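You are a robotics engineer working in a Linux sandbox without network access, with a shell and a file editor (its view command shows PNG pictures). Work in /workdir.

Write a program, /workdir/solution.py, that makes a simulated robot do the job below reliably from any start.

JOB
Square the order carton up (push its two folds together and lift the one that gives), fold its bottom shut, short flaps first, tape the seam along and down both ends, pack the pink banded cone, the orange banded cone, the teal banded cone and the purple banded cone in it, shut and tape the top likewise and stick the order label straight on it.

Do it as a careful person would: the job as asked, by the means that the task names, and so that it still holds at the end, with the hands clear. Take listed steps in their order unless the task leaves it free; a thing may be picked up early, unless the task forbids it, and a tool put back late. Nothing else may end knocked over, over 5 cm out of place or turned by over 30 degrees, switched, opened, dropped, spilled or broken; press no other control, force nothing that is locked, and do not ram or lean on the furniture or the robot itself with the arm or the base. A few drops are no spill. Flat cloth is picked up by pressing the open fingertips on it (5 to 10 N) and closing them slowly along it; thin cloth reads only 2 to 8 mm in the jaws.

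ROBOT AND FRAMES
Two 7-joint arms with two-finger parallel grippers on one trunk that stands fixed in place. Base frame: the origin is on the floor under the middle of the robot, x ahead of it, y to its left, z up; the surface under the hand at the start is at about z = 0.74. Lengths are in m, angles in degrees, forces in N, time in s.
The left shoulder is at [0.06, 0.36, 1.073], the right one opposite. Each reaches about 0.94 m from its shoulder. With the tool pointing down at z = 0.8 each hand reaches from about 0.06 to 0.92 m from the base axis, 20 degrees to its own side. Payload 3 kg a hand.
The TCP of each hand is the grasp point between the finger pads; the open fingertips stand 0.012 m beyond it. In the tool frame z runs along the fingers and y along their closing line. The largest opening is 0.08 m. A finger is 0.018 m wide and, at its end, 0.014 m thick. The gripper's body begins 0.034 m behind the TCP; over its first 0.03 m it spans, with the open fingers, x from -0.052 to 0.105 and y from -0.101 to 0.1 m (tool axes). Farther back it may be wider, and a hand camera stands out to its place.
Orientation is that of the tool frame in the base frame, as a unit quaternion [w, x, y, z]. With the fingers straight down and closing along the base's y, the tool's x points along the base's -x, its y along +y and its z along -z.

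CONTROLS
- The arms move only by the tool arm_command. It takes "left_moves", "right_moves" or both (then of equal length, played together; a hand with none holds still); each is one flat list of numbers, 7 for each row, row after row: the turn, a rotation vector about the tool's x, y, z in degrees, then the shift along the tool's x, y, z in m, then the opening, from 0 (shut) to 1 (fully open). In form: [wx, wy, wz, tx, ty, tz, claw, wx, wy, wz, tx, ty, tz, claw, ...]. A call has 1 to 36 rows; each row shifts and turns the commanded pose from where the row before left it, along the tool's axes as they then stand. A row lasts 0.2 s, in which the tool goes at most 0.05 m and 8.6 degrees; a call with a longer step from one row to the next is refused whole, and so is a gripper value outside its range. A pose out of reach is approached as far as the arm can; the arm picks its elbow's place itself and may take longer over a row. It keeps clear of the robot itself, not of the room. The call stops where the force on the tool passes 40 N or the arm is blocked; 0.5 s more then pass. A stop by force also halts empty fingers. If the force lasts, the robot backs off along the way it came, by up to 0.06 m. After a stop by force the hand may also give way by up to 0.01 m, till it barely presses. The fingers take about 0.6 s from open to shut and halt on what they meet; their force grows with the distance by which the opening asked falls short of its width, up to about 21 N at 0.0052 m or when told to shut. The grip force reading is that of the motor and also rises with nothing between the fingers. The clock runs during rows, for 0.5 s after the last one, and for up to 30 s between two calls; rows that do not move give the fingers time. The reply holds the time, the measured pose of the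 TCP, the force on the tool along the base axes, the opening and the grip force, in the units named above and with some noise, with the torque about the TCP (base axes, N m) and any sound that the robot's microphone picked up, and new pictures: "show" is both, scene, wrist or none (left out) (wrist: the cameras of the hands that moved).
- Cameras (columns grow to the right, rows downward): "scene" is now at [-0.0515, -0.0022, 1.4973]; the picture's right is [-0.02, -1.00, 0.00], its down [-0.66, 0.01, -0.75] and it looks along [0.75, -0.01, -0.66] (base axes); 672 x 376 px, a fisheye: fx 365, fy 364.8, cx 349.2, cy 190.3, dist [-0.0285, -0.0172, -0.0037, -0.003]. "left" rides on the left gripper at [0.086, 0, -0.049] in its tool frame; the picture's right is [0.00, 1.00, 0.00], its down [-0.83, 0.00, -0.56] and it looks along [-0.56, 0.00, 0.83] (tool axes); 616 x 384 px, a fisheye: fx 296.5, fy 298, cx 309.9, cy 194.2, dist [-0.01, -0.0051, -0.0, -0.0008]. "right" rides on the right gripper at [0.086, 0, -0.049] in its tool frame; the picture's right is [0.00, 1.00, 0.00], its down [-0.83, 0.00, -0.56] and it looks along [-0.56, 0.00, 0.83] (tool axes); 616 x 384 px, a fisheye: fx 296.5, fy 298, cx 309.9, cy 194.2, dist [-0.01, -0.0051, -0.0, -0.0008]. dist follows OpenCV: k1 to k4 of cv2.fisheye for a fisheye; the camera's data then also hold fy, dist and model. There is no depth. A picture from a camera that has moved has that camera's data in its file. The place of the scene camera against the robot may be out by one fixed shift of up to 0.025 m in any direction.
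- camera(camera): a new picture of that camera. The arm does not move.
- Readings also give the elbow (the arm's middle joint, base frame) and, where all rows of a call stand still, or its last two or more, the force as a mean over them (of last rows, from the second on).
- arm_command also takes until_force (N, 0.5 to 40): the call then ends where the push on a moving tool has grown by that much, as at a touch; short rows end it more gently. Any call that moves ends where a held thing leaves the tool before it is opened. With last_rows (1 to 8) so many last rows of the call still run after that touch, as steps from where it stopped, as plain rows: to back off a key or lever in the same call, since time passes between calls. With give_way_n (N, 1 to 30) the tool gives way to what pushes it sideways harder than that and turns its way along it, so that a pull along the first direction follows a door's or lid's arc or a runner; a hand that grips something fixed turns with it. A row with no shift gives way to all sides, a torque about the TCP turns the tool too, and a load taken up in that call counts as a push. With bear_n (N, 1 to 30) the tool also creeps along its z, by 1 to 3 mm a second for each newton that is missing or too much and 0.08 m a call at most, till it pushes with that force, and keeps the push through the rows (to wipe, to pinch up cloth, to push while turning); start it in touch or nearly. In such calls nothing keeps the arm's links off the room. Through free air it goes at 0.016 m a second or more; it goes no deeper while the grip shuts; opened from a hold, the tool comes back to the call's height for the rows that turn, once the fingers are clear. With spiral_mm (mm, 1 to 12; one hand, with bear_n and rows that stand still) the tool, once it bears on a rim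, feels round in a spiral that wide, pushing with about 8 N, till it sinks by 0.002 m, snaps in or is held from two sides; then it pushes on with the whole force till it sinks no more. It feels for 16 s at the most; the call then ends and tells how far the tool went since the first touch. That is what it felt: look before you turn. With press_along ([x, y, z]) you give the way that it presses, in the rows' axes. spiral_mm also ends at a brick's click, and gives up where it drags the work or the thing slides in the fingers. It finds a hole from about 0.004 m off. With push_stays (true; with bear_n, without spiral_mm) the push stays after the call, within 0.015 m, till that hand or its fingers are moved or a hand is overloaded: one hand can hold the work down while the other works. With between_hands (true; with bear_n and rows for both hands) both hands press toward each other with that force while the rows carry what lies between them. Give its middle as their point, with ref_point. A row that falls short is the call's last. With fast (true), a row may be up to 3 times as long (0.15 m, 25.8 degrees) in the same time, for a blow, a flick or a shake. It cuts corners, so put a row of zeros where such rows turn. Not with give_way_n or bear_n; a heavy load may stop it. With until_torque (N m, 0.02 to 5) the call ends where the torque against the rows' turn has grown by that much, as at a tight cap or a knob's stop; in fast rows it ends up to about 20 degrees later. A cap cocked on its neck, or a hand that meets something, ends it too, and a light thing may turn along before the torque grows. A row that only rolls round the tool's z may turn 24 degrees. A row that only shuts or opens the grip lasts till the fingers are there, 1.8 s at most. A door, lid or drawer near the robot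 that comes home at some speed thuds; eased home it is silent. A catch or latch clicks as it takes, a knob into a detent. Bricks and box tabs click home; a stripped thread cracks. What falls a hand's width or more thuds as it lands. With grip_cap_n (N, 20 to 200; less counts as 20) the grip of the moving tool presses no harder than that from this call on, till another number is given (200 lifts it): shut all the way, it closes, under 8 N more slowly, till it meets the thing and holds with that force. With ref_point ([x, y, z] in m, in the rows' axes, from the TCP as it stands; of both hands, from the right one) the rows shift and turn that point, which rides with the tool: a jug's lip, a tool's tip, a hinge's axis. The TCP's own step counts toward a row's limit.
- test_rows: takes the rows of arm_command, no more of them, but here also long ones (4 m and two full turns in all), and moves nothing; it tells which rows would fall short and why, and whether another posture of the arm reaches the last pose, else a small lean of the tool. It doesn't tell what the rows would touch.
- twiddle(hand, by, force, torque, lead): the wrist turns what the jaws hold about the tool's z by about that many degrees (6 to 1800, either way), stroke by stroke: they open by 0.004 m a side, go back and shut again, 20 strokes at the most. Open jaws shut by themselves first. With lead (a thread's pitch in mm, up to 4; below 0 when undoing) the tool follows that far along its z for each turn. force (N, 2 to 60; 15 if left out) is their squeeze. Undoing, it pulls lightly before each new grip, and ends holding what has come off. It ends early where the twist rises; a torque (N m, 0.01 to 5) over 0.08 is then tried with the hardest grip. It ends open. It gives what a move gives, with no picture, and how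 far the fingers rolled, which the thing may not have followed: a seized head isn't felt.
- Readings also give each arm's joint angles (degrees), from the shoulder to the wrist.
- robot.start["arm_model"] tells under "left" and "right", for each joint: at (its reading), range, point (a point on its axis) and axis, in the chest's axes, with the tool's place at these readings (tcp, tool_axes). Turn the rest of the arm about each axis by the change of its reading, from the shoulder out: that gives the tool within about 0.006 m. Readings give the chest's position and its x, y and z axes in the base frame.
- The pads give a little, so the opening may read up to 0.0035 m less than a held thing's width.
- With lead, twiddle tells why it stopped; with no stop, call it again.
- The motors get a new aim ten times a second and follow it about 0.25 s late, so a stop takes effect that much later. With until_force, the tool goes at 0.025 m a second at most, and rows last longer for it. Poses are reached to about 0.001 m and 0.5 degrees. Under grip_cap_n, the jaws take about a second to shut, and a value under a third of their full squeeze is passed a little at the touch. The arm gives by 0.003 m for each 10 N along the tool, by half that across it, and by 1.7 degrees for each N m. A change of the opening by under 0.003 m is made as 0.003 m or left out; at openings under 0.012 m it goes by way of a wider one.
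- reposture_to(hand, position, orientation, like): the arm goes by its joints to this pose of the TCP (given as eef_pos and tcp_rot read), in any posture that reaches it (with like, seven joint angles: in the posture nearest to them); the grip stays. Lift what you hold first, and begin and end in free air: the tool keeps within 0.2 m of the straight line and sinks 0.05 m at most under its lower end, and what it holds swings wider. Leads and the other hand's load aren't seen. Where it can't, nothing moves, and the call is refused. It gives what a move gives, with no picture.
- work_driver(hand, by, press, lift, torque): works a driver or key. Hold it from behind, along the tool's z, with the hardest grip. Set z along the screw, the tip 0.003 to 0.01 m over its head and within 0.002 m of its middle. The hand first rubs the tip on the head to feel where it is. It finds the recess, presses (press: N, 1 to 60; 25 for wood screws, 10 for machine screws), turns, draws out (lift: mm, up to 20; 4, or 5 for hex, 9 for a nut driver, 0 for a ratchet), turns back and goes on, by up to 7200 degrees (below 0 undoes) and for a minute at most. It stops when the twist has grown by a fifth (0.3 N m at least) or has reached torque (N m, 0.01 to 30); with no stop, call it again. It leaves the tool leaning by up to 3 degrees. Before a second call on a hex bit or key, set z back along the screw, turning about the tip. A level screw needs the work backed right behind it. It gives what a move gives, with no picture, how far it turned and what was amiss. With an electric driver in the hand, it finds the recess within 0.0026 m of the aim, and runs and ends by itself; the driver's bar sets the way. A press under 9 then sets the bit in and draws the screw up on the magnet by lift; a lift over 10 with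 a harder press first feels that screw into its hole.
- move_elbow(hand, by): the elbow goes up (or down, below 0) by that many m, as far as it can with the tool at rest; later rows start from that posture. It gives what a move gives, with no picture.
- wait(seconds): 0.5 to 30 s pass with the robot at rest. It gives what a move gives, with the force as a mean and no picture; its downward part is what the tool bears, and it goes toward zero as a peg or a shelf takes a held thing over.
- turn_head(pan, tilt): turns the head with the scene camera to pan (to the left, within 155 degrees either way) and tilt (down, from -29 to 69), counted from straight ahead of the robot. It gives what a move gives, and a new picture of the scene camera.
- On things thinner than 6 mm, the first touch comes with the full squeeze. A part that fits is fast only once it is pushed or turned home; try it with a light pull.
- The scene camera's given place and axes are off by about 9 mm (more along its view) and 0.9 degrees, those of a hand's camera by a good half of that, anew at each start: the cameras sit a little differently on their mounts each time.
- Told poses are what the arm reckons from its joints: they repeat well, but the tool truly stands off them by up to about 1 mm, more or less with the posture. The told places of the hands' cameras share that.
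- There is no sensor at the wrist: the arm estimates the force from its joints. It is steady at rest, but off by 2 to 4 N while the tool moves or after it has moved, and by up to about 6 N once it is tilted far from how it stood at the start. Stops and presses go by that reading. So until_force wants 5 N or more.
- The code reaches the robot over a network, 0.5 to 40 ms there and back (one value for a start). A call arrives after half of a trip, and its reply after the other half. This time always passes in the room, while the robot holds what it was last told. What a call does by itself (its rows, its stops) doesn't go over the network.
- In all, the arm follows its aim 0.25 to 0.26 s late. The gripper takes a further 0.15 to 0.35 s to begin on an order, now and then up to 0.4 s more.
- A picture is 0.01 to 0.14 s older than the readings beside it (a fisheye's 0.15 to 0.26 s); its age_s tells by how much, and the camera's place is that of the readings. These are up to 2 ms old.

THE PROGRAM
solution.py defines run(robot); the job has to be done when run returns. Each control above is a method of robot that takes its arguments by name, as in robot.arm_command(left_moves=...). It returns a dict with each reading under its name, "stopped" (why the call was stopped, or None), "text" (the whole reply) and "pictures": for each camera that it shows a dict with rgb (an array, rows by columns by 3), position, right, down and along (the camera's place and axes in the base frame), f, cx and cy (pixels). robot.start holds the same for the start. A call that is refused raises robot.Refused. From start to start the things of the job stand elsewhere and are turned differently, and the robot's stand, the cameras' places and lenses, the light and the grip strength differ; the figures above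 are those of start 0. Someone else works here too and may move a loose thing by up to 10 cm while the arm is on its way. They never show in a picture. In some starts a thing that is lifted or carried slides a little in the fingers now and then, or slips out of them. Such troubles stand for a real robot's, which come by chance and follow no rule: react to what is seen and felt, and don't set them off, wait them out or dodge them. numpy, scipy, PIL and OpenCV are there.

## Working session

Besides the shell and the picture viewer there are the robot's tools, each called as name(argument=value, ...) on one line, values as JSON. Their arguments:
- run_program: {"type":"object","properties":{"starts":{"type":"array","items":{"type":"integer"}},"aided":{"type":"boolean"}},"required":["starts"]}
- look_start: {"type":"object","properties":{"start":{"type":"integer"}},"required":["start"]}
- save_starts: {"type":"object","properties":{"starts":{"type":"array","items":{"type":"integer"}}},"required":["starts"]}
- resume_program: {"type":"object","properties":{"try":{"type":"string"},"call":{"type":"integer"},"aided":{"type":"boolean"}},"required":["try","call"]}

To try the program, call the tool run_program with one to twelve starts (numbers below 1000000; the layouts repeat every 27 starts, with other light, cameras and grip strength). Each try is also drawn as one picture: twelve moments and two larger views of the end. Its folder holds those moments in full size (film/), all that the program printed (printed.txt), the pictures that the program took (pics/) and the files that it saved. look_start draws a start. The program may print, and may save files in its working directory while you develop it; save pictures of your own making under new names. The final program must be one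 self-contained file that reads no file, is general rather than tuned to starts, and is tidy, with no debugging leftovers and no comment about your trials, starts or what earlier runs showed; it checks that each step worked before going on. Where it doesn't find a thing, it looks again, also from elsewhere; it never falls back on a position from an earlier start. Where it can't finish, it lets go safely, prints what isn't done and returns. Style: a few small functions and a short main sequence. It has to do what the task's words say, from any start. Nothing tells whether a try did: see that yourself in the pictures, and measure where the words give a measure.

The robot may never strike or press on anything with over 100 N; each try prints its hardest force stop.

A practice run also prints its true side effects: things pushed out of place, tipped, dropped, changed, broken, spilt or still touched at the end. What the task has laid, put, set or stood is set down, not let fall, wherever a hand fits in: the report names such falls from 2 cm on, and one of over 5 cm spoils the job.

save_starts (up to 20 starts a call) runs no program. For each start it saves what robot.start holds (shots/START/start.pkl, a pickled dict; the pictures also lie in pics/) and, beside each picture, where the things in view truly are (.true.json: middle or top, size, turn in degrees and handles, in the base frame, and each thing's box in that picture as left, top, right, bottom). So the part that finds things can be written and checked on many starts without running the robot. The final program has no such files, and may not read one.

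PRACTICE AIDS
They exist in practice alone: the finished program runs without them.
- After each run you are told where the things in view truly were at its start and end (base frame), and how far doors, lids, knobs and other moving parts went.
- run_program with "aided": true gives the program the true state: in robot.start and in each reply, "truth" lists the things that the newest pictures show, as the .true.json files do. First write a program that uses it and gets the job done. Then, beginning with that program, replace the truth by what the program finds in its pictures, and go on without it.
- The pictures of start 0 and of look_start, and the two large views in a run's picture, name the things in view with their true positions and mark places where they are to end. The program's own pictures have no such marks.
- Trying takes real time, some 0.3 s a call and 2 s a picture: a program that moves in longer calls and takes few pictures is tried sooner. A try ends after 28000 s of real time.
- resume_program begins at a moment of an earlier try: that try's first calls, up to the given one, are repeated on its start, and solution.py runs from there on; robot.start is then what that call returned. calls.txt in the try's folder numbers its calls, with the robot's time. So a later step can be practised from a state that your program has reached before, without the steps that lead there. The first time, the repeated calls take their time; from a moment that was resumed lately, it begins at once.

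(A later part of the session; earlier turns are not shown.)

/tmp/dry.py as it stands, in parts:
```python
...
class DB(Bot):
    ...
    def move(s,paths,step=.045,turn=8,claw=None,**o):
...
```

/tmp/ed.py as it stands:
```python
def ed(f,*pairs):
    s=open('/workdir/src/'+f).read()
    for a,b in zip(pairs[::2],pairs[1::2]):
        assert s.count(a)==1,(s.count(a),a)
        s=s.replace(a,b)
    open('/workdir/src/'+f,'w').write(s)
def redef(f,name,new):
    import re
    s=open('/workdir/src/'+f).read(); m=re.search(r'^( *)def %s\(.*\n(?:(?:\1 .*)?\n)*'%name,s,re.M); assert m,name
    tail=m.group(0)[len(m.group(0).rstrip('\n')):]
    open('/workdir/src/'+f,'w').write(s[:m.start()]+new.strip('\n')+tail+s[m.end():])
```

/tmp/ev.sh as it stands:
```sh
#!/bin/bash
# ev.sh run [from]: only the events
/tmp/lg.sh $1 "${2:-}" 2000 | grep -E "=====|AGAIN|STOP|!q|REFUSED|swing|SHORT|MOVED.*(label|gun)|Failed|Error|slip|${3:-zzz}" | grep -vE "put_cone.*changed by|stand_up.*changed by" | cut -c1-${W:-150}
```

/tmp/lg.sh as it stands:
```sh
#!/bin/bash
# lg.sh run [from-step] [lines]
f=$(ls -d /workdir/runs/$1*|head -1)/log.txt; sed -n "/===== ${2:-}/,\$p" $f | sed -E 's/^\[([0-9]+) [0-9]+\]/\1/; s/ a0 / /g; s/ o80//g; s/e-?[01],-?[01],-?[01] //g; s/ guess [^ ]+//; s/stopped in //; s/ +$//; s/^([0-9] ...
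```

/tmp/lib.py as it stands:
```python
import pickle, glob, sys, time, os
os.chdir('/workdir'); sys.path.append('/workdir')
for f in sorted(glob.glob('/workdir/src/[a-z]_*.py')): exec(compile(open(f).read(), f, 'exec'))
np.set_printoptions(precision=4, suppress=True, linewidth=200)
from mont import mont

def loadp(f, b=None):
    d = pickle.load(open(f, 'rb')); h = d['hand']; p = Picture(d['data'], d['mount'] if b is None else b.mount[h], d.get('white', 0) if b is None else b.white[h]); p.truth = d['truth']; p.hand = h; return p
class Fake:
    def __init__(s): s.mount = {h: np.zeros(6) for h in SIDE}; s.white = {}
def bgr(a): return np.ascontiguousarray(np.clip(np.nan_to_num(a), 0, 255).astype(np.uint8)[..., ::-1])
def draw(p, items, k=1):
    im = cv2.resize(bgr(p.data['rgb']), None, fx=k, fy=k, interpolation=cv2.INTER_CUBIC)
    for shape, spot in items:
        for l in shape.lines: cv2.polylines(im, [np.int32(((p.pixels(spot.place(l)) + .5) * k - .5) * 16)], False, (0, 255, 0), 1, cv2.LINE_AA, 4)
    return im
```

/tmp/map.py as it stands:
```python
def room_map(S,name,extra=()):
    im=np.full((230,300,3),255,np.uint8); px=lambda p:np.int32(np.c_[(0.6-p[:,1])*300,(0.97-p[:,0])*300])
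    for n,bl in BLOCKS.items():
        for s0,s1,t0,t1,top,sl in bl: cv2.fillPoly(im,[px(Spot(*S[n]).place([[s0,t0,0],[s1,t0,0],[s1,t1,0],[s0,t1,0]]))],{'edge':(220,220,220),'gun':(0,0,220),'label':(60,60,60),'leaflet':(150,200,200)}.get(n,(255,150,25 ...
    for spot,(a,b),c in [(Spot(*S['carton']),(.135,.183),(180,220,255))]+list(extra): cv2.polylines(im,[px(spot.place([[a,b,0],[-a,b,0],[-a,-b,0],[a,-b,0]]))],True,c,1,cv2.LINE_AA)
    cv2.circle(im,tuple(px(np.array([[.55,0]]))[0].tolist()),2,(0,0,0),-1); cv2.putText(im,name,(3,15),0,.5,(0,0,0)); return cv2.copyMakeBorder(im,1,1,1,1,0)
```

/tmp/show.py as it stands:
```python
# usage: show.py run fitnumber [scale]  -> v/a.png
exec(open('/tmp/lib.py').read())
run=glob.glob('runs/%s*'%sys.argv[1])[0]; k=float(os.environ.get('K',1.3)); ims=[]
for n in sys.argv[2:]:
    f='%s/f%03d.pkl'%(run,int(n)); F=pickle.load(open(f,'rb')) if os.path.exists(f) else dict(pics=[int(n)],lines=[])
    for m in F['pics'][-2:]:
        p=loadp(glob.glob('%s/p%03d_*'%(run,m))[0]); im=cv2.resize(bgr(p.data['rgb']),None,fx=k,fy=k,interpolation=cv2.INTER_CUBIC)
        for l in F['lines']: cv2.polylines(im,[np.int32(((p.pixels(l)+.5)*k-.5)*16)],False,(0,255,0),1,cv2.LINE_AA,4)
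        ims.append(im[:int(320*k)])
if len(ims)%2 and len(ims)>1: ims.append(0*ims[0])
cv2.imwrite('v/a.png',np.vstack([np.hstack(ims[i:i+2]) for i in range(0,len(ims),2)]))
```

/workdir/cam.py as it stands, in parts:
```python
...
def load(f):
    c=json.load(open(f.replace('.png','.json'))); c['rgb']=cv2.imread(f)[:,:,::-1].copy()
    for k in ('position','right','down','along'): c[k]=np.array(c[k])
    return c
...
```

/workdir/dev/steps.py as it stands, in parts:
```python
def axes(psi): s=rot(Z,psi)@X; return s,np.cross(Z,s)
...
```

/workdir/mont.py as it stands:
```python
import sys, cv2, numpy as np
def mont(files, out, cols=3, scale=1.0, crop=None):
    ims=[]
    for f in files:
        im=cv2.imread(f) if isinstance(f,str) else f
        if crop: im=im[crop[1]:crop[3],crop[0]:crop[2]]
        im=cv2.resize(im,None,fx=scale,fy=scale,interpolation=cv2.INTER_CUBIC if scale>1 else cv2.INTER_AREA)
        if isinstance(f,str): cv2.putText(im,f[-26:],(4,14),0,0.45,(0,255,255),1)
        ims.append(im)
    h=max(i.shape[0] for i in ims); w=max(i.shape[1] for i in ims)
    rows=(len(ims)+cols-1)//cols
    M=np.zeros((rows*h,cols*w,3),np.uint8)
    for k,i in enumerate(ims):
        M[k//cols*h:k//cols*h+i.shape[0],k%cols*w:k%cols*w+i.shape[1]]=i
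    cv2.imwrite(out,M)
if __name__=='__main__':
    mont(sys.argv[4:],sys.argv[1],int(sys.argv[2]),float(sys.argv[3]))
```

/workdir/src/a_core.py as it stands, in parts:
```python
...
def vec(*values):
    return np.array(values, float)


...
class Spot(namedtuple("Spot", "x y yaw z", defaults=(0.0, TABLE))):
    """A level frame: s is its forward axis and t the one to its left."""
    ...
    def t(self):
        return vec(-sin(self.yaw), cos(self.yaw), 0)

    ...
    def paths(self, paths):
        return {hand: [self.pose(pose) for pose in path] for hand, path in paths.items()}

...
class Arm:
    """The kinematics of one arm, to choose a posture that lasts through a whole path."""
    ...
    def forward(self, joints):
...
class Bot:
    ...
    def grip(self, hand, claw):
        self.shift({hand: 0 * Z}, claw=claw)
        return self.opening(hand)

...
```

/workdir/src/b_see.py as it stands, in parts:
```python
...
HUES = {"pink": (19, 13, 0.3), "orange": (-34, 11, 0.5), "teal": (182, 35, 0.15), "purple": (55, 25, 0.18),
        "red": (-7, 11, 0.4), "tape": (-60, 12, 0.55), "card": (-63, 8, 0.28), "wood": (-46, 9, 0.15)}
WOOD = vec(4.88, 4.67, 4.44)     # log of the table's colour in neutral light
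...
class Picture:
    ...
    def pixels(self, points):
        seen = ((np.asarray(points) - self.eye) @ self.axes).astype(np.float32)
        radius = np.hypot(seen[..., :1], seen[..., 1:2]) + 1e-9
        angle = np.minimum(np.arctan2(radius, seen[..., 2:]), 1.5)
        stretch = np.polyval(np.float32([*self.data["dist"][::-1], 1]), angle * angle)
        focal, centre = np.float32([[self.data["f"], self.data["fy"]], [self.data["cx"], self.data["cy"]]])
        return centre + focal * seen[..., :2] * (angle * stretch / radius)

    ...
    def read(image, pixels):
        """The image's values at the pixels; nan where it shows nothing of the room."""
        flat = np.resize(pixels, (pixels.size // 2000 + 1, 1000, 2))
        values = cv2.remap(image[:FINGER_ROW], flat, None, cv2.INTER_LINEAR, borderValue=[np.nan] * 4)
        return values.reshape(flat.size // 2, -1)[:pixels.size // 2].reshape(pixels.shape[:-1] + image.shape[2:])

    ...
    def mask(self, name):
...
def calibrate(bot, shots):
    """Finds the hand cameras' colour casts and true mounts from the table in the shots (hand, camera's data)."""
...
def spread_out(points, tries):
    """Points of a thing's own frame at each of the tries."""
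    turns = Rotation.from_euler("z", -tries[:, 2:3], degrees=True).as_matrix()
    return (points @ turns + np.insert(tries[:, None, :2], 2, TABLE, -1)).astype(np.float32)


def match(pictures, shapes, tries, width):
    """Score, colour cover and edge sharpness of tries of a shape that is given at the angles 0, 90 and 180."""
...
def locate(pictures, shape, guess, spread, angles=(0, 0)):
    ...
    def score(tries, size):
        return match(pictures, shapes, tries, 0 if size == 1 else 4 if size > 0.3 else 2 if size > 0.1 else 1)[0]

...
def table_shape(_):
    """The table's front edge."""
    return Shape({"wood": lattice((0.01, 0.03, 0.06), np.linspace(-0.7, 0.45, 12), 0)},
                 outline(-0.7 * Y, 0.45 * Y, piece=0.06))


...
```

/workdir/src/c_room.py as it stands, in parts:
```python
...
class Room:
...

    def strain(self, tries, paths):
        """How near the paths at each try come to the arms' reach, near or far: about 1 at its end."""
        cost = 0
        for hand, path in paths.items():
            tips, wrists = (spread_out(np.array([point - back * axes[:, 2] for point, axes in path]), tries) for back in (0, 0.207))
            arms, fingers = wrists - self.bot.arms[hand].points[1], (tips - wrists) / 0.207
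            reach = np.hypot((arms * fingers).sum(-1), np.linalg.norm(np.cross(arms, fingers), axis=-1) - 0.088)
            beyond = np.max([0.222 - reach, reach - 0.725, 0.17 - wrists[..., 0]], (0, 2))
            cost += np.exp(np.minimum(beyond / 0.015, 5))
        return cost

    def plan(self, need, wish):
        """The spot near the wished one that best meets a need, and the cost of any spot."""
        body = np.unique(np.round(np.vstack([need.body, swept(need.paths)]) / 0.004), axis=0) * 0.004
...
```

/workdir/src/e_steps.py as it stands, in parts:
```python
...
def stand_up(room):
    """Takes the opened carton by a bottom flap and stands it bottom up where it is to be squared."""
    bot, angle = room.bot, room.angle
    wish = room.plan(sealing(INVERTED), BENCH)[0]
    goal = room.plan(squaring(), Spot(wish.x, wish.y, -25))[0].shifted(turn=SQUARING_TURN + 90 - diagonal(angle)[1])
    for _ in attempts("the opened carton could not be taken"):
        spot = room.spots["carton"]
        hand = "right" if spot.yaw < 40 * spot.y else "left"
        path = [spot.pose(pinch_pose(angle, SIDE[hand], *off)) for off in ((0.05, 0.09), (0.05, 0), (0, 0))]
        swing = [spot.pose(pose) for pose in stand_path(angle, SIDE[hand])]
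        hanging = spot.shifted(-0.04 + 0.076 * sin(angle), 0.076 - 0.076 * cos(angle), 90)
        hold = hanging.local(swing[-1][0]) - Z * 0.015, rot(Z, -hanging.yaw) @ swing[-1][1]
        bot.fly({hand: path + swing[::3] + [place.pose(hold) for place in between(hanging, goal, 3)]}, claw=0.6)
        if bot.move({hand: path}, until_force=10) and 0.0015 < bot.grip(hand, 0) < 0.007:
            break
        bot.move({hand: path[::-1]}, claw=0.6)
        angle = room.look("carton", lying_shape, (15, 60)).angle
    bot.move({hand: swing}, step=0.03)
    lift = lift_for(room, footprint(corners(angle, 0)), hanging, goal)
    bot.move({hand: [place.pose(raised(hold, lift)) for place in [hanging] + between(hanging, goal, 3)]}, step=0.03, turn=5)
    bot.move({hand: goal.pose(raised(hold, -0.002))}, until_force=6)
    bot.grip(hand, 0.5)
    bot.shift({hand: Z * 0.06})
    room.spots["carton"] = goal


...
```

View /workdir/v/a.png

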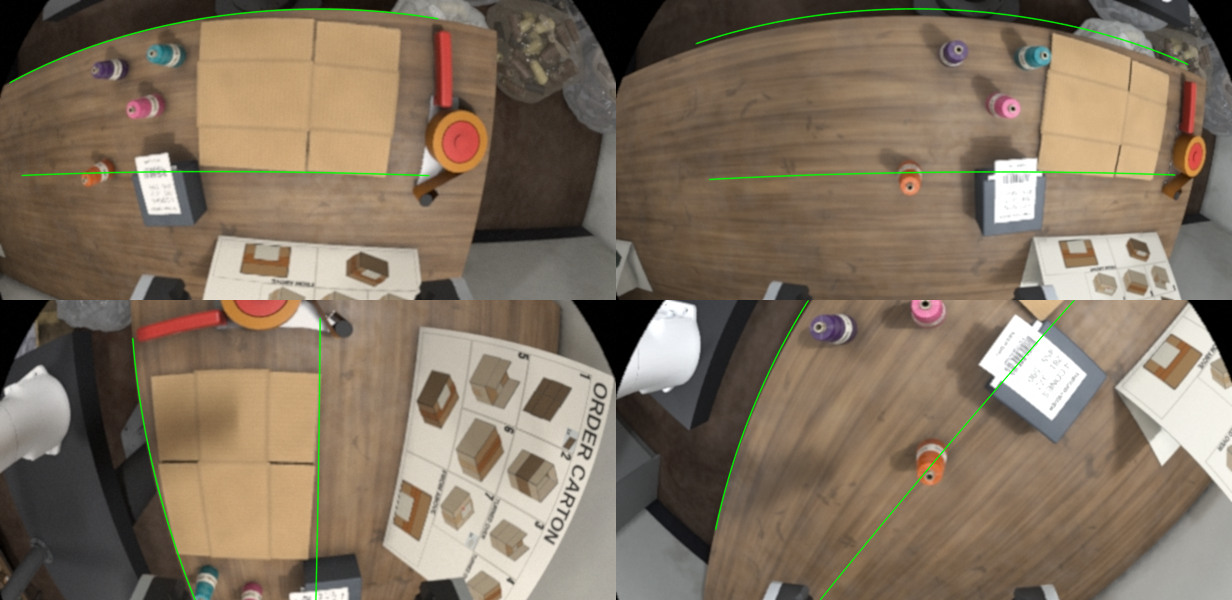

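```bash
cd /workdir; sed -i 's/"card": (-63, 8, 0.28)/"card": (-61, 9, 0.34)/' src/b_see.py; cat > /tmp/m5.py <<'EOF'
exec(open('/tmp/lib.py').read())
fs=sorted(glob.glob('runs/076_start126/p00[1-6]_*')); ims=[]
raw=[pickle.load(open(f,'rb')) for f in fs]; b=Fake(); calibrate(b,[(d['hand'],d['data']) for d in raw]); print(b.mount,b.white)
P=[loadp(f,b) for f in fs]
for d in raw: print(d['hand'],np.round(d['data']['position'],3),d['data'].get('age_s'))
for p in P[:4]: ims.append(draw(p,[(table_shape(0),Spot(.295,0,0))])[:300])
cv2.imwrite('v/a.png',np.vstack([np.hstack(ims[:2]),np.hstack(ims[2:])]))
sh=[table_shape(0)]*3
xs=np.arange(.25,.62,.01); T=np.array([[x,0,0,0] for x in xs])
for w in (0,4,2,1): print(w,match(P,sh,T,w)[0].round(1))
for p in P: print(p.hand, [round(float(xs_[np.argmax(match([p],sh,np.array([[x,0,0,0] for x in xs_]),1)[2])]),3) for xs_ in [np.arange(.26,.34,.001)]])
EOF
python3 /tmp/m5.py
```

```text
{'left': array([ 0.0098, -0.0007, -0.0037,  0.0032,  0.0046,  0.0046]), 'right': array([ 0.0082,  0.0064, -0.0042,  0.0059, -0.0024, -0.0091])} {'left': array([0.073 , 0.0891, 0.1204]), 'right': array([0.1066, 0.1553, 0.1975])}
left [0.43  0.249 1.27 ] 0.174
right [ 0.43  -0.249  1.269] 0.231
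left [0.55  0.42  1.199] 0.151
right [ 0.501 -0.118  1.159] 0.222
left [0.5  0.12 1.16] 0.169
right [ 0.551 -0.419  1.2  ] 0.217
0 [1.6 1.5 1.7 1.7 1.8 1.5 1.2 1.  1.  1.  1.1 1.1 1.2 1.3 1.3 1.3 1.2 1.3 1.3 1.1 1.3 1.3 1.4 1.4 1.5 1.3 1.3 1.3 1.3 1.6 1.4 1.5 1.7 1.9 2.1 2.2 2.2]
4 [2.7 2.3 2.4 3.7 5.9 5.8 4.6 3.  1.8 1.5 1.8 1.1 1.4 1.4 1.6 1.4 1.5 1.5 1.4 1.3 1.5 1.8 1.2 1.5 1.4 1.1 1.1 1.8 1.8 1.8 2.1 1.8 2.6 3.1 3.8 3.2 2.4]
2 [1.3 1.  0.9 1.1 4.  4.7 2.  1.2 0.7 0.4 1.  0.4 0.6 0.6 0.6 0.4 0.4 0.4 0.2 0.3 0.2 0.8 0.2 0.5 0.2 0.3 0.5 0.7 0.6 0.6 1.1 0.6 1.  1.4 1.8 1.5 1. ]
1 [ 0.4  0.1  0.1  0.2  1.7  3.4  0.7  0.3  0.  -0.2  0.3 -0.3 -0.   0.  -0.1 -0.3 -0.3 -0.3 -0.5 -0.3 -0.5 -0.1 -0.4 -0.2 -0.5 -0.4 -0.1 -0.2 -0.2 -0.2  0.1 -0.1  0.1  0.4  0.6  0.5  0.1]
left [0.295]
right [0.296]
left [0.297]
right [0.297]
left [0.296]
right [0.296]
```

View /workdir/v/a.png

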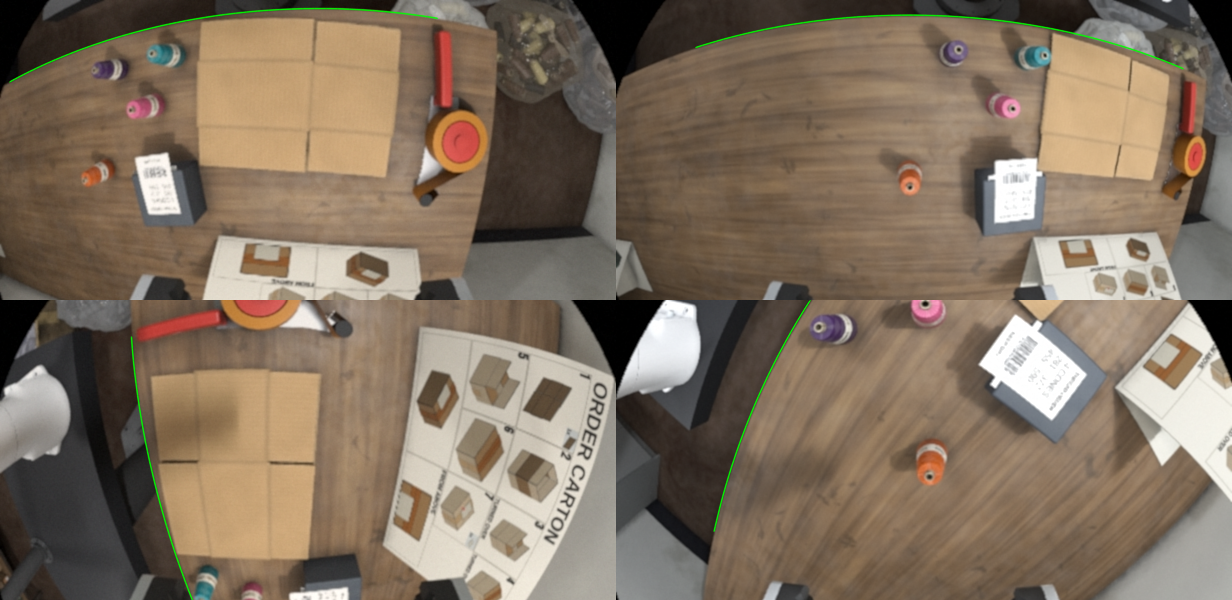

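```bash
cd /workdir; python3 - <<'EOF'
import sys; sys.path.insert(0,'/tmp')
from ed import *
ed('b_see.py','''        return match(pictures, shapes, tries, 0 if size == 1 else 4 if size > 0.3 else 2 if size > 0.1 else 1)[0]''',
'''        by_colour = size == 1 and all(spread[:2])
        return match(pictures, shapes, tries, 0 if by_colour else 4 if size > 0.3 else 2 if size > 0.1 else 1)[0]''')
EOF
cat > /tmp/m6.py <<'EOF'
exec(open('/tmp/lib.py').read())
st=pickle.load(open('shots/0/start.pkl','rb')); A=Arm(st,'right'); L=Arm(st,'left')
print(L.points.round(3))
for q in ([42,50,48,82,-64,116,52],[49,62,44,73,-67,113,55]):
    tcp,tool,pts,ax=A.forward(np.array(q,float)); w=tcp-0.207*tool[:,2]; print(tcp,w,pts[3:].round(3), np.linalg.norm((w-L.points[1])[:2]), np.linalg.norm(w-L.points[1]))
EOF
python3 /tmp/m6.py; grep -n "fit.*card" runs/076_start118/log.txt | cut -c1-160 | head -12;  grep -n "plan" runs/076_start118/log.txt | head -5; cat /tmp/dry.py
```

```text
[[ 0.06   0.36   1.073]
 [ 0.06   0.36   1.073]
 [-0.009  0.363  1.381]
 [ 0.07   0.353  1.399]
 [ 0.452  0.305  1.32 ]
 [ 0.452  0.305  1.32 ]
 [ 0.539  0.294  1.212]]
[0.342  0.1655 0.9519] [0.247  0.309  1.0669] [[ 0.225 -0.129  1.234]
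 [ 0.237  0.25   1.132]
 [ 0.237  0.25   1.132]
 [ 0.296  0.235  1.007]] 0.1936837458906332 0.1937800292560983
[0.3253 0.196  0.858 ] [0.2306 0.3383 0.9748] [[ 0.218 -0.091  1.169]
 [ 0.225  0.28   1.041]
 [ 0.225  0.28   1.041]
 [ 0.28   0.265  0.914]] 0.17187621216864107 0.19796689599111403
6:  fit find_all [] card 523,138,10.6 a0 c0.98 s0.58 guess 600,100,0.0
53:  fit slide_flat/look [11, 12] card 522,136,10.4 a90 c1.00 s0.60 guess 523,138,10.6 true ? lw=2
62:  fit slide_flat/look [13, 14] card 454,96,-38.2 a90 c1.00 s0.65 guess 452,95,-38.0 true 454,96,52.3 
73:  fit open_out/look [15, 16] card 458,101,-38.3 a17 c1.00 s0.66 guess 454,96,-38.2 true 412,140,51.9 bw=163 lw=17 rw=17
85:  fit open_out/look [17, 18] card 455,98,-38.6 a24 c1.00 s0.64 guess 458,101,-38.3 true 458,103,51.9 bw=156 lw=24 rw=24
102:  fit stand_up/look [19, 20] card 454,99,-41.1 a15 c1.00 s0.60 guess 455,98,-38.6 true 433,120,49.5 bw=168 lw=12 rw=12
117:  fit stand_up/look [21, 22] card 448,101,-43.1 a15 c0.87 s0.47 guess 454,99,-41.1 true 429,122,47.0 bw=174
132:  fit stand_up/look [23, 24] card 444,103,-44.0 a15 c0.85 s0.46 guess 448,101,-43.1 true 448,104,46.6 
54:  plan open_out/slide_flat 452,95,-38.0 cost 0.86 here 11.86
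63:  plan open_out/slide_flat 453,96,-38.3 cost 0.50 here 0.52
87:  plan stand_up 448,10,16.7 cost 1.38 here 71.49
88:  plan stand_up 485,62,-16.4 cost 0.25 here 5.27
# dry run: kinematics and clearances only
__name__='x'; exec(open('/tmp/p1.py').read()); exec(open('/tmp/map.py').read())
def where():
    f=sys._getframe(2); n=[]
    while f and f.f_code.co_name!='<module>': n.append(f.f_code.co_name); f=f.f_back
    return '/'.join([x for x in n[::-1] if x not in('<lambda>','shift','grip','s_open')][-2:])
class Rob:
    Refused=KeyError
    start=ST
class DB(Bot):
    def __init__(s):
        Bot.__init__(s,Rob); s.q={h:vec(*ST[h+'_joint angles']) for h in SIDE}; s.W={}
    def note(s,k,v):
        s.W[k]=max(s.W.get(k,-1e9),v)
    def call(s,c,**a):
        if c=='reposture_to': s.q[a['hand']]=vec(*a['like'])
        return True
    def pose(s,h): return s.aim[h] if hasattr(s,'q') else Bot.pose(s,h)
    def move(s,paths,step=.045,turn=8,claw=None,**o):
        paths={h:p if isinstance(p,list) else [p] for h,p in paths.items()}; w=where(); s.prev=getattr(s,'last',''); s.last=s.prev if 'clear' in w[-5:] else w; w+='<'+s.prev if 'clear' in w[-5:] else ''
        for h,rows in s.rows(paths,.04,12).items():
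            for _,pose in rows:
                s.q[h],e=s.arms[h].inverse(pose,s.q[h])
                if e>.008: s.note(w+' '+h[0]+' reach',e*1000)
                wo=['edge','lane']+(list(CONES) if 'cone' in w else [])+(['gun'] if 'gun' in w else [])+(['label'] if 'take_label' in w else []); G=s.room.gaps(pose[0]+HAND@pose[1].T,wo); g=G.min(); nm=[n for n,bl in BLOCKS.items() if n in s.room.spots and n not in wo for _ in bl][G.argmin()]
                if g<.006: s.note(w+' '+h[0]+' gap:'+nm,-g*1000)
            s.aim[h]=rows[-1][1]
        return True
    def press(s,*a,**k): return True
    heard=property(lambda s:'rip snap',lambda s,v:0)
    def opening(s,h): return {'pick_cone':.033,'put_cone':.033,'stand_up':.003,'carry':.003,'let_go':0}.get(where().split('/')[-1],.022)
    def lag(s,h): return Y*SIDE[h]*.008
    def picture(s,h): return None
def dlook(s,name,shape,angles=(90,90),**k):
    s.n=getattr(s,'n',0)+(angles==(20,120)); s.pictures=[]; w=sys._getframe(2).f_code.co_name; w2=sys._getframe(1).f_code.co_name; s.k=getattr(s,'k',0)+(w=='fold_short'); top=sys._getframe(1).f_locals.get('top')
    s.angle={(2,60):23,(20,120):21 if s.n==1 else 89}.get(angles,{'splay':-53,'fold_short':(0 if top==INVERTED else -25) if s.k in(1,4) else 90,'seal':0 if top==INVERTED else -53}.get(w,90)); return Fit(s.spots[name],90 if 'reach' in k else s.angle,1,1)
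def dappr(s,name,hand,hover,shape=None): s.bot.move({hand:hover(s.spots[name])}); return s.spots[name]
Room.look,Room.approach=dlook,dappr
_plan=Room.plan
def dplan(s,*a):
    r=_plan(s,*a); s.out.append('%s(%.1f)'%(fmt(r[0]),r[1](r[0]))); return r
Room.plan=dplan
_route=Room.route
def droute(s,body,a,b):
    w=_route(s,body,a,b); G=s.gaps(spread_out(body,np.array(w)),CONES); s.out.append('[route %.0f %.0f]'%(G[0].min()*1000,G[1:].min()*1000)); return w
Room.route=droute
tape_on_top=lambda room,top:sys._getframe(1).f_code.co_name=='seal'
taped=lambda *a:True
gun_slip=lambda b:dict(slide=0,droop=14)
free_places=lambda room:[Spot(x,y) for y in (-.48,-.59) for x in (.58,.69)]
exec(open(sys.argv[1]).read())
for k in (sys.argv[2:] or range(27)):
    bot=DB(); room=Room(bot); bot.room=room; room.out=[]; room.first=None; room.spots={n:Spot(*v) for n,v in R[str(k)].items()}
    try:
        for n,fn in STEPS[1:]: fn(room)
    except Failed as e: room.out.append('FAILED %s'%e)
    print(k,*dict.fromkeys(room.out),'\n     ','; '.join('%s %.0f'%(k,v*(-1 if 'gap' in k else 1)) for k,v in bot.W.items()),flush=True)
```

```bash
cd /workdir; python3 - <<'EOF'
import sys; sys.path.insert(0,'/tmp')
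from ed import *
redef('c_room.py','strain','''    def strain(self, tries, paths):
        """How near the paths at each try come to the arms' reach, near or far, or to the other shoulder: about 1 at the limit."""
        cost = 0
        for hand, path in paths.items():
            tips, wrists = (spread_out(np.array([point - back * axes[:, 2] for point, axes in path]), tries) for back in (0, 0.207))
            shoulder = self.bot.arms[hand].points[1]
            arms, fingers = wrists - shoulder, (tips - wrists) / 0.207
            reach = np.hypot((arms * fingers).sum(-1), np.linalg.norm(np.cross(arms, fingers), axis=-1) - 0.088)
            across = np.linalg.norm(wrists[..., :2] - shoulder[:2] * [1, -1], axis=-1)
            beyond = np.max([0.222 - reach, reach - 0.725, 0.17 - wrists[..., 0], 0.215 - across], (0, 2))
            cost += np.exp(np.minimum(beyond / 0.015, 5))
        return cost
''')
ed('e_steps.py','if bot.move({hand: path}, until_force=10) and 0.0015 < bot.grip(hand, 0) < 0.007:','if bot.move({hand: path}, until_force=10) and 0.0015 < bot.grip(hand, 0) < 0.016:')
EOF
bash /tmp/lg.sh 076_start120 bench 40 | cut -c1-190; bash /tmp/ev.sh 076_start130 bottom taped | head -30
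```

```text
===== bench after call 19
23 pick_cone/approach | r 351,-332,880 F0,0,2 o68
  fit pick_cone/approach [7] orange 355,-332,0.0 c0.69 s0.69
26 pick_cone | r 354,-332,815 F1,0,2 o68
27 pick_cone | r 354,-332,815 F1,0,2 o34
28 pick_cone | r 354,-332,930 F0,0,0 o34
29 put_cone | r 522,-471,845 F0,1,0 o34
30 put_cone | r 522,-470,815 F0,1,3 o34 STOP row 1 (right hand): the force on the tool changed by as muc
31 put_cone | r 522,-470,815 F0,1,3 o68
32 put_cone | r 521,-470,935 F1,1,0 o68
36 pick_cone/approach | r 482,-324,880 F0,1,2 o68
  MOVED pick_cone/approach orange banded cone [ 355. -334.  787.   -0.    0.] [ 522. -471.  787.   -0.    0.]
  fit pick_cone/approach [8] purple 484,-324,0.0 c0.82 s0.67
39 pick_cone | r 484,-324,815 F0,1,2 o68
40 pick_cone | r 484,-324,815 F0,1,2 o34
41 pick_cone | r 484,-323,929 F0,1,-1 o34
42 put_cone | r 447,-400,935 e35,70,90 F0,1,1 o0 !q-3,-14,-3,157,-1,37,-5 STOP row 4 (right hand): the held thing left the tool; the comma heard: thud
43 put_cone | r 446,-400,935 F0,0,1 o68
44 put_cone | r 446,-400,1054 F0,0,0 o68
AGAIN the purple cone could not be stood aside
48 pick_cone/approach | r 484,-324,880 F0,0,1 o68
  MOVED pick_cone/approach purple banded cone [ 484. -325.  787.   -0.    0.] [ 510. -264.  758.   -0.   95.]
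  fit pick_cone/approach [9] purple 470,-289,0.0 c0.33 s0.49
  fit approach/look [10] purple 501,-290,1.1 a90 c0.41 s0.60
  fit approach/look [10, 11] purple 507,-296,-3.3 a90 c0.29 s0.55
  fit approach/look [10, 11, 12] purple 496,-297,-32.0 a90 c0.29 s0.48
 = pick_cone(room, colour, 0.075, choices, place)
  File "solution.py", line 907, in pick_cone
    spot = room.approach(colour, "right", lambda spot: (spot.at(z=0.14), axes))
  File "solution.py", line 657, in approach
    self.look(name, shape, hands=[hand], reach=0.25)
    ~~~~~~~~~^^^^^^^^^^^^^^^^^^^^^^^^^^^^^^^^^^^^^^^
  File "solution.py", line 647, in look
    raise Failed("the " + name + " is not to be seen as it should be")
<run_path>.Failed: the purple is not to be seen as it should be

===== bottom after call 252
  slip -1.2 mm 1.4 deg grip 40.6
  slip 0.1 mm 1.2 deg grip 40.9
  taped seal/tape_on_top [45, 46] False 990000000000000000000000
AGAIN the seam could not be taped
  slip -1.7 mm 0.5 deg grip 41.3
  slip -0.1 mm 1.3 deg grip 41.3
  taped seal/tape_on_top [50, 51] True 999999999999999999999999
  taped seal/tape_down_end [52] True 999999
  taped seal/tape_down_end [53] True 999999
===== flip after call 411
420 transport | l 481,86,824 e-1,8,5 F0,0,0 | r 503,-95,824 e2,-9,6 F1,-3,4 STOP row 1 (right hand): the force on the tool changed by as muc
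436 bring/carry | r 503,-106,920 F2,2,2 o3 STOP row 1 (right hand): the force on the tool changed by as muc
AGAIN the carton could not be brought to a good place
===== splay after call 445
===== pack after call 463
===== top after call 515
AGAIN the short flaps would not stay folded
  slip -0.6 mm 1.3 deg grip 41.0
  slip 0.1 mm 1.7 deg grip 41.0
  taped seal/tape_on_top [74, 75] True 999999999999999999999999
  taped seal/tape_down_end [76] True 999999
  taped seal/tape_down_end [77] True 999999
===== label after call 627
643 transport | l 499,113,831 e2,10,2 F0,-1,-2 | r 501,-70,831 e1,-8,3 F0,-3,4 STOP row 1 (right hand): the force on the tool changed by as muc
AGAIN the carton could not be brought to a good place
  MOVED stick_label/look pink banded cone [513.  67. 793.  -0.   7.] [508.  67. 793.  -0.   7.]
  MOVED stick_label/look orange banded cone [485.  37. 793.   0.   7.] [480.  37. 793.   0.   8.]
  MOVED stick_label/look teal banded cone [514.   3. 793.   0.   7.] [508.   2. 793.   0.   7.]
  MOVED stick_label/look purple banded cone [487. -27. 793.  -0.   7.] [481. -28. 793.  -0.   7.]
```

```bash
cd /workdir; bash /tmp/lg.sh 076_start130 bottom 120 | grep -E "roll|onto|run_tape|taped|AGAIN|along" | cut -c1-150 | head -64
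```

```text
300 run_tape/roll | l 348,16,1068 F-1,-2,-6 o22 T0.27 O22.0
301 along_wall/roll | l 363,18,1068 F-2,-1,-8 o22 T0.35 O22.0
302 along_wall/roll | l 363,17,1067 a1 F-3,-1,-7 o22 T-0.08 O22.0
303 along_wall/roll | l 362,17,1067 a2 F-5,-1,-6 o22 T-0.63 O22.0  heard: rip
304 along_wall/roll | l 362,17,1087 a1 F-4,-3,-7 o22 T-0.49 O22.0
305 along_wall/roll | l 362,17,1087 e-2,0,-1 a2 F-6,-2,-7 o22 T-0.84 O22.0
306 along_wall/roll | l 361,16,1087 e-2,-1,-1 a2 F-7,-2,-7 o22 T-0.88 O22.4
307 along_wall/roll | l 361,16,1106 e-2,-1,-2 a2 F-7,-3,-8 o23 T-1.08 O22.8  heard: rip
308 onto_top/roll | l 367,17,1137 F-1,-1,-8 o22 T0.31 O22.0  heard: rip
309 onto_top/roll | l 384,18,1137 F0,-2,-5 o22 T0.14 O22.0
310 onto_top/press | l 385,19,1134 F0,-2,-6 o22
311 onto_top/press | l 384,18,1131 F0,-1,-5 o22
312 onto_top/press | l 384,18,1128 F0,0,-4 o22
313 onto_top/press | l 384,18,1125 F-1,-1,-4 o22
314 onto_top/press | l 385,18,1123 F-1,-2,-4 o22
315 onto_top/press | l 385,18,1123 a1 F-3,-2,0 o22
316 onto_top/press | l 384,17,1122 a1 F-4,-2,0 o22
317 onto_top/press | l 384,18,1120 a1 F-4,-3,-1 o22
318 onto_top/press | l 383,18,1118 a1 F-3,-1,-2 o22  heard: rip
319 onto_top/press | l 383,18,1117 a1 F-5,-2,-4 o22
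  taped seal/tape_on_top [45, 46] False 990000000000000000000000
AGAIN the seam could not be taped
363 run_tape/roll | l 366,21,1067 F-2,-3,-5 o22 T0.25 O22.0
364 along_wall/roll | l 378,20,1066 e-3,-1,-1 a2 F-9,-3,-6 o22 T-0.94 O22.4  heard: rip
365 along_wall/roll | l 379,20,1086 e-2,-1,-2 a2 F-7,-2,-8 o22 T-0.97 O22.4  heard: rip
366 along_wall/roll | l 378,20,1106 e-3,-2,-1 a2 F-7,-2,-8 o22 T-0.92 O22.4  heard: rip
367 onto_top/roll | l 384,21,1136 F-1,-3,-8 o22 T0.31 O22.0  heard: rip
368 onto_top/roll | l 402,21,1136 F-1,-3,-7 o22 T0.28 O22.0
369 onto_top/press | l 402,21,1133 F0,-2,-6 o22
370 onto_top/press | l 402,21,1131 F-1,-3,-5 o22
371 onto_top/press | l 402,21,1130 F-1,-3,1 o22
372 run_tape/roll | l 451,22,1135 F-2,-3,2 o22 T0.24 O22.0  heard: rip
373 run_tape | r 546,-41,974 F1,0,2
374 run_tape | r 546,-41,954 e0,0,11 F-5,0,27
375 run_tape/roll | l 694,26,1129 F-2,-1,0 o22 T-0.08 O22.0  heard: rip, rip, rip, rip, rip
376 run_tape/roll | l 810,28,1052 e-1,-2,0 F-1,-2,-6 o22 T0.44 O22.0
377 along_wall/roll | l 804,30,1053 e3,1,1 a2 F8,-4,-6 o24 T1.57 O23.9  heard: rip
378 along_wall/roll | l 805,30,1034 e4,1,1 a2 F7,-1,-5 o24 T1.53 O23.9  heard: rip
379 along_wall/roll | l 804,31,1016 e3,2,1 a2 F9,-3,-5 o24 T1.52 O23.9  heard: rip
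380 run_tape/roll | l 759,30,1050 e2,1,0 a2 F7,-3,-8 o24 T1.60 O23.9  heard: snap
381 run_tape/roll | l 779,28,1051 F-2,-2,-5 o22 T0.48 O22.4
382 run_tape/roll | l 527,183,1201 F0,-3,-6 o22 T0.31 O22.0
  taped seal/tape_on_top [50, 51] True 999999999999999999999999
  taped seal/tape_down_end [52] True 999999
  taped seal/tape_down_end [53] True 999999
AGAIN the carton could not be brought to a good place
```

```bash
cd /workdir; bash /tmp/lg.sh 076_start130 bottom 120 | grep -vE "roll|onto|take_gun|put_gun|taped|along" | cut -c1-190 | head -34
```

```text
===== bottom after call 252
  fit flap_angle/look [37, 38] card 534,21,2.4 a-3 c0.99 s0.36 true 533,24,2.9 bbf=-6 bw=93 ftf=2 lbf=90 lw=87 rbf=92 rw=87
  fit flap_angle/look [39, 40] card 535,21,2.1 a94 c1.00 s0.37 true 533,24,2.9 bbf=-6 bw=93 ftf=2 lbf=90 lw=87 rbf=92 rw=87
273 fold_long | l 531,133,999 F0,-1,-1 | r 539,-91,999 F1,-1,4
274 fold_long | l 534,70,952 e1,-1,3 F0,-1,8 | r 537,-29,952 e0,0,4 F1,0,12
275 fold_long | l 535,71,953 e2,0,7 F0,0,14 | r 536,-24,959 e0,0,3 F2,-1,4
276 fold_long | r 582,16,958 e0,-1,2 F-1,-4,4
277 fold_long | r 583,17,954 e0,0,11 F-5,-4,24
278 fold_long | l 529,178,1074 F-2,0,-2
  fit flap_angle/look [41] card 526,24,2.5 a88 c1.00 s0.38 true 540,25,2.3 bbf=90 bw=88 fbf=90 lbf=90 lw=92 rbf=90 rw=92
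  slip -1.2 mm 1.4 deg grip 40.6
320 fly/clear | l 500,270,1180 F1,-2,-8 o22 | r 501,-271,1180 F1,-1,1  heard: snap
  slip 0.1 mm 1.2 deg grip 40.9
  fit seal/look [45, 46] card 545,25,1.2 a90 c1.00 s0.41 true 548,25,1.1 bbf=90 bw=88 fbf=90 lbf=90 lw=92 rbf=90 rw=92
341 fold_long | l 542,95,992 F-2,0,0 | r 546,-46,993 F-1,0,4
342 fold_long | l 544,75,952 e0,0,3 F-1,-1,8 | r 546,-25,952 e0,0,4 F0,0,14
343 fold_long | l 544,76,954 e1,1,8 F-2,-2,14 | r 545,-21,956 F1,-2,0
344 fold_long | r 592,19,956 F0,0,2
345 fold_long | r 592,20,953 e0,0,11 F-5,-2,23
346 fold_long | l 542,182,1074 F-1,0,-2
  slip -1.7 mm 0.5 deg grip 41.3
373 run_tape | r 546,-41,974 F1,0,2
374 run_tape | r 546,-41,954 e0,0,11 F-5,0,27
  slip -0.1 mm 1.3 deg grip 41.3
  fit seal/look [50, 51] card 547,25,0.2 a90 c1.00 s0.39 true 550,25,0.6 bbf=90 bw=88 fbf=90 lbf=90 lw=92 rbf=90 rw=92
403 seal/tape_down_end | l 352,34,967 F-1,0,0 o0
409 seal/tape_down_end | l 743,35,968 F0,0,0 o0
===== flip after call 411
  plan turn_over 491,-4,6.7 cost 0.63 here 3.55
416 transport | l 547,138,858 F0,-2,-1 | r 548,-90,858 F0,-1,3
417 transport | l 549,116,859 e2,9,0 F-1,15,0 | r 549,-67,858 e1,-8,0 F-1,-17,6
419 transport | l 482,86,846 e0,8,-1 F-2,15,-2 | r 504,-95,846 e3,-9,-1 F4,-17,3
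419 transport | l 482,86,846 e0,8,-1 F-2,15,-2 | r 504,-95,846 e3,-9,-1 F4,-17,3
420 transport | l 481,86,824 e-1,8,5 F0,0,0 | r 503,-95,824 e2,-9,6 F1,-3,4 STOP row 1 (right hand): the force on the tool changed by as muc
```

```bash
cd /workdir; K=1.6 python3 /tmp/show.py 076_start130 41; grep -h "fit flap_angle/look \[[0-9]*\] " runs/07[0-9]*/log.txt | cut -c1-130
```

```text
  fit flap_angle/look [37] card 554,69,11.2 a90 c1.00 s0.41 guess 550,64,10.8 true 556,70,11.5 bbf=90 bw=88 fbf=90 lbf=90 lw=92 rb
  fit flap_angle/look [45] card 555,70,11.5 a72 c1.00 s0.40 guess 555,69,11.5 true 558,70,11.0 bbf=90 bw=88 fbf=90 lbf=90 lw=92 rb
  fit flap_angle/look [53] card 556,71,10.9 a72 c1.00 s0.40 guess 556,69,11.4 true 558,72,11.0 bbf=90 bw=88 fbf=90 lbf=90 lw=92 rb
  fit flap_angle/look [75] card 497,15,0.9 a87 c0.92 s0.51 guess 493,11,1.0 true 496,13,1.7 bbf=90 btf=90 bw=89 fbf=90 ftf=90 ltf=
  fit flap_angle/look [35] card 553,69,11.4 a90 c1.00 s0.42 guess 551,65,10.7
  fit flap_angle/look [37] card 548,61,8.5 a90 c1.00 s0.38 guess 546,55,7.5 true 552,62,8.6 bbf=90 btf=-2 bw=88 fbf=90 lbf=90 lw=9
  fit flap_angle/look [61] card 457,-14,-0.6 a87 c0.92 s0.54 guess 457,-18,-1.0 true 460,-16,-0.6 bbf=90 btf=90 bw=88 fbf=90 ftf=9
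  fit flap_angle/look [43] card 433,-59,8.6 a90 c1.00 s0.41 guess 428,-61,8.7 true 436,-58,8.6 bbf=90 bw=88 fbf=90 lbf=91 lw=92 rb
  fit flap_angle/look [37] card 563,88,10.5 a89 c0.99 s0.44 guess 561,81,11.0 true 568,87,11.5 bbf=90 btf=-2 bw=88 fbf=90 lbf=90 l
  fit flap_angle/look [61] card 551,88,9.7 a88 c0.91 s0.50 guess 550,86,9.4 true 553,86,10.4 bbf=90 btf=90 bw=89 fbf=90 ftf=90 ltf
  fit flap_angle/look [35] card 517,-9,1.8 a89 c0.93 s0.46 guess 515,-15,1.3 true 522,-9,1.7 bbf=90 bw=88 fbf=90 lbf=90 lw=92 rbf=
  fit flap_angle/look [59] card 499,-28,2.2 a89 c0.88 s0.52 guess 499,-29,2.5 true 500,-28,2.9 bbf=90 btf=90 bw=89 fbf=90 ftf=90 l
  fit flap_angle/look [41] card 526,24,2.5 a88 c1.00 s0.38 guess 535,21,2.1 true 540,25,2.3 bbf=90 bw=88 fbf=90 lbf=90 lw=92 rbf=9
  fit flap_angle/look [70] card 496,-28,2.8 a87 c0.92 s0.48 guess 496,-31,3.0 true 498,-28,3.4 bbf=90 btf=90 bw=88 fbf=90 ftf=90 l
```

View /workdir/v/a.png

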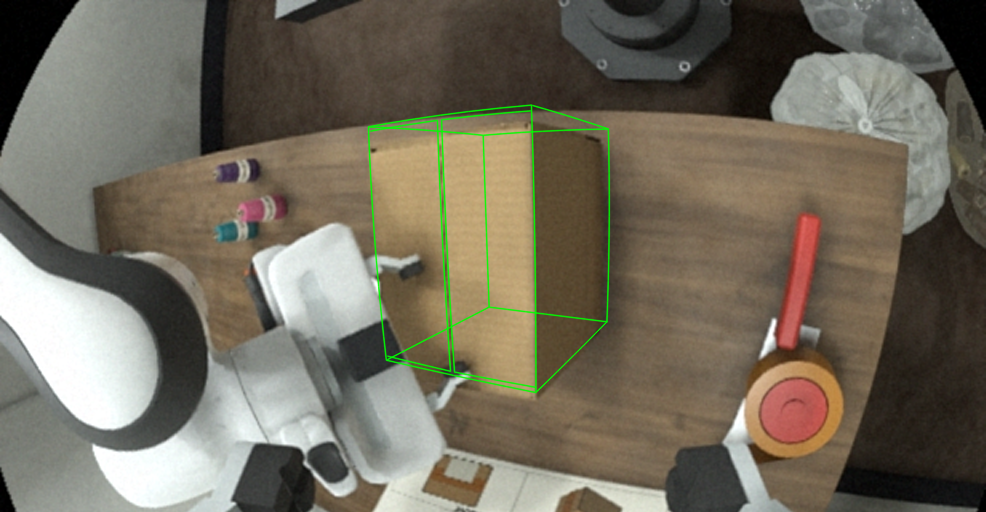

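```bash
cd /workdir; grep -l "left the tool" runs/*/log.txt | head; grep -h "MOVED" runs/0[5-7]*/log.txt | grep -vE "stick_label|cone" | cut -c1-150 | head; cat > /tmp/m7.py <<'EOF'
exec(open('/tmp/lib.py').read())
ims=[]
for n in (9,10,11,12):
    p=loadp(glob.glob('runs/076_start120/p%03d_*'%n)[0]); t=p.truth['purple banded cone']; c=p.pixels(vec(*t['centre'])).astype(int)
    im=np.pad(bgr(p.data['rgb']),((60,60),(60,60),(0,0)))[c[1]:c[1]+120,c[0]:c[0]+120]; m=np.pad(p.mask('purple'),60)[c[1]:c[1]+120,c[0]:c[0]+120]; w=np.pad(p.mask('white'),60)[c[1]:c[1]+120,c[0]:c[0]+120]
    ims.append(cv2.resize(np.vstack([im,bgr(np.dstack([m,w,m])*255)]),None,fx=2.5,fy=2.5,interpolation=cv2.INTER_CUBIC))
print(t); print(p.truth['orange banded cone'])
cv2.imwrite('v/a.png',np.hstack(ims))
EOF
python3 /tmp/m7.py
```

```text
runs/049_start0/log.txt
runs/076_start120/log.txt
{'name': 'purple banded cone', 'centre': [0.51, -0.264, 0.758], 'size': [0.046, 0.044, 0.095], 'yaw': -20.0, 'tilt': 95, 'foot_top_z': [0.733, 0.784]}
{'name': 'orange banded cone', 'centre': [0.522, -0.471, 0.787], 'size': [0.046, 0.044, 0.095], 'yaw': -144.0, 'tilt': 0, 'foot_top_z': [0.74, 0.835]}
```

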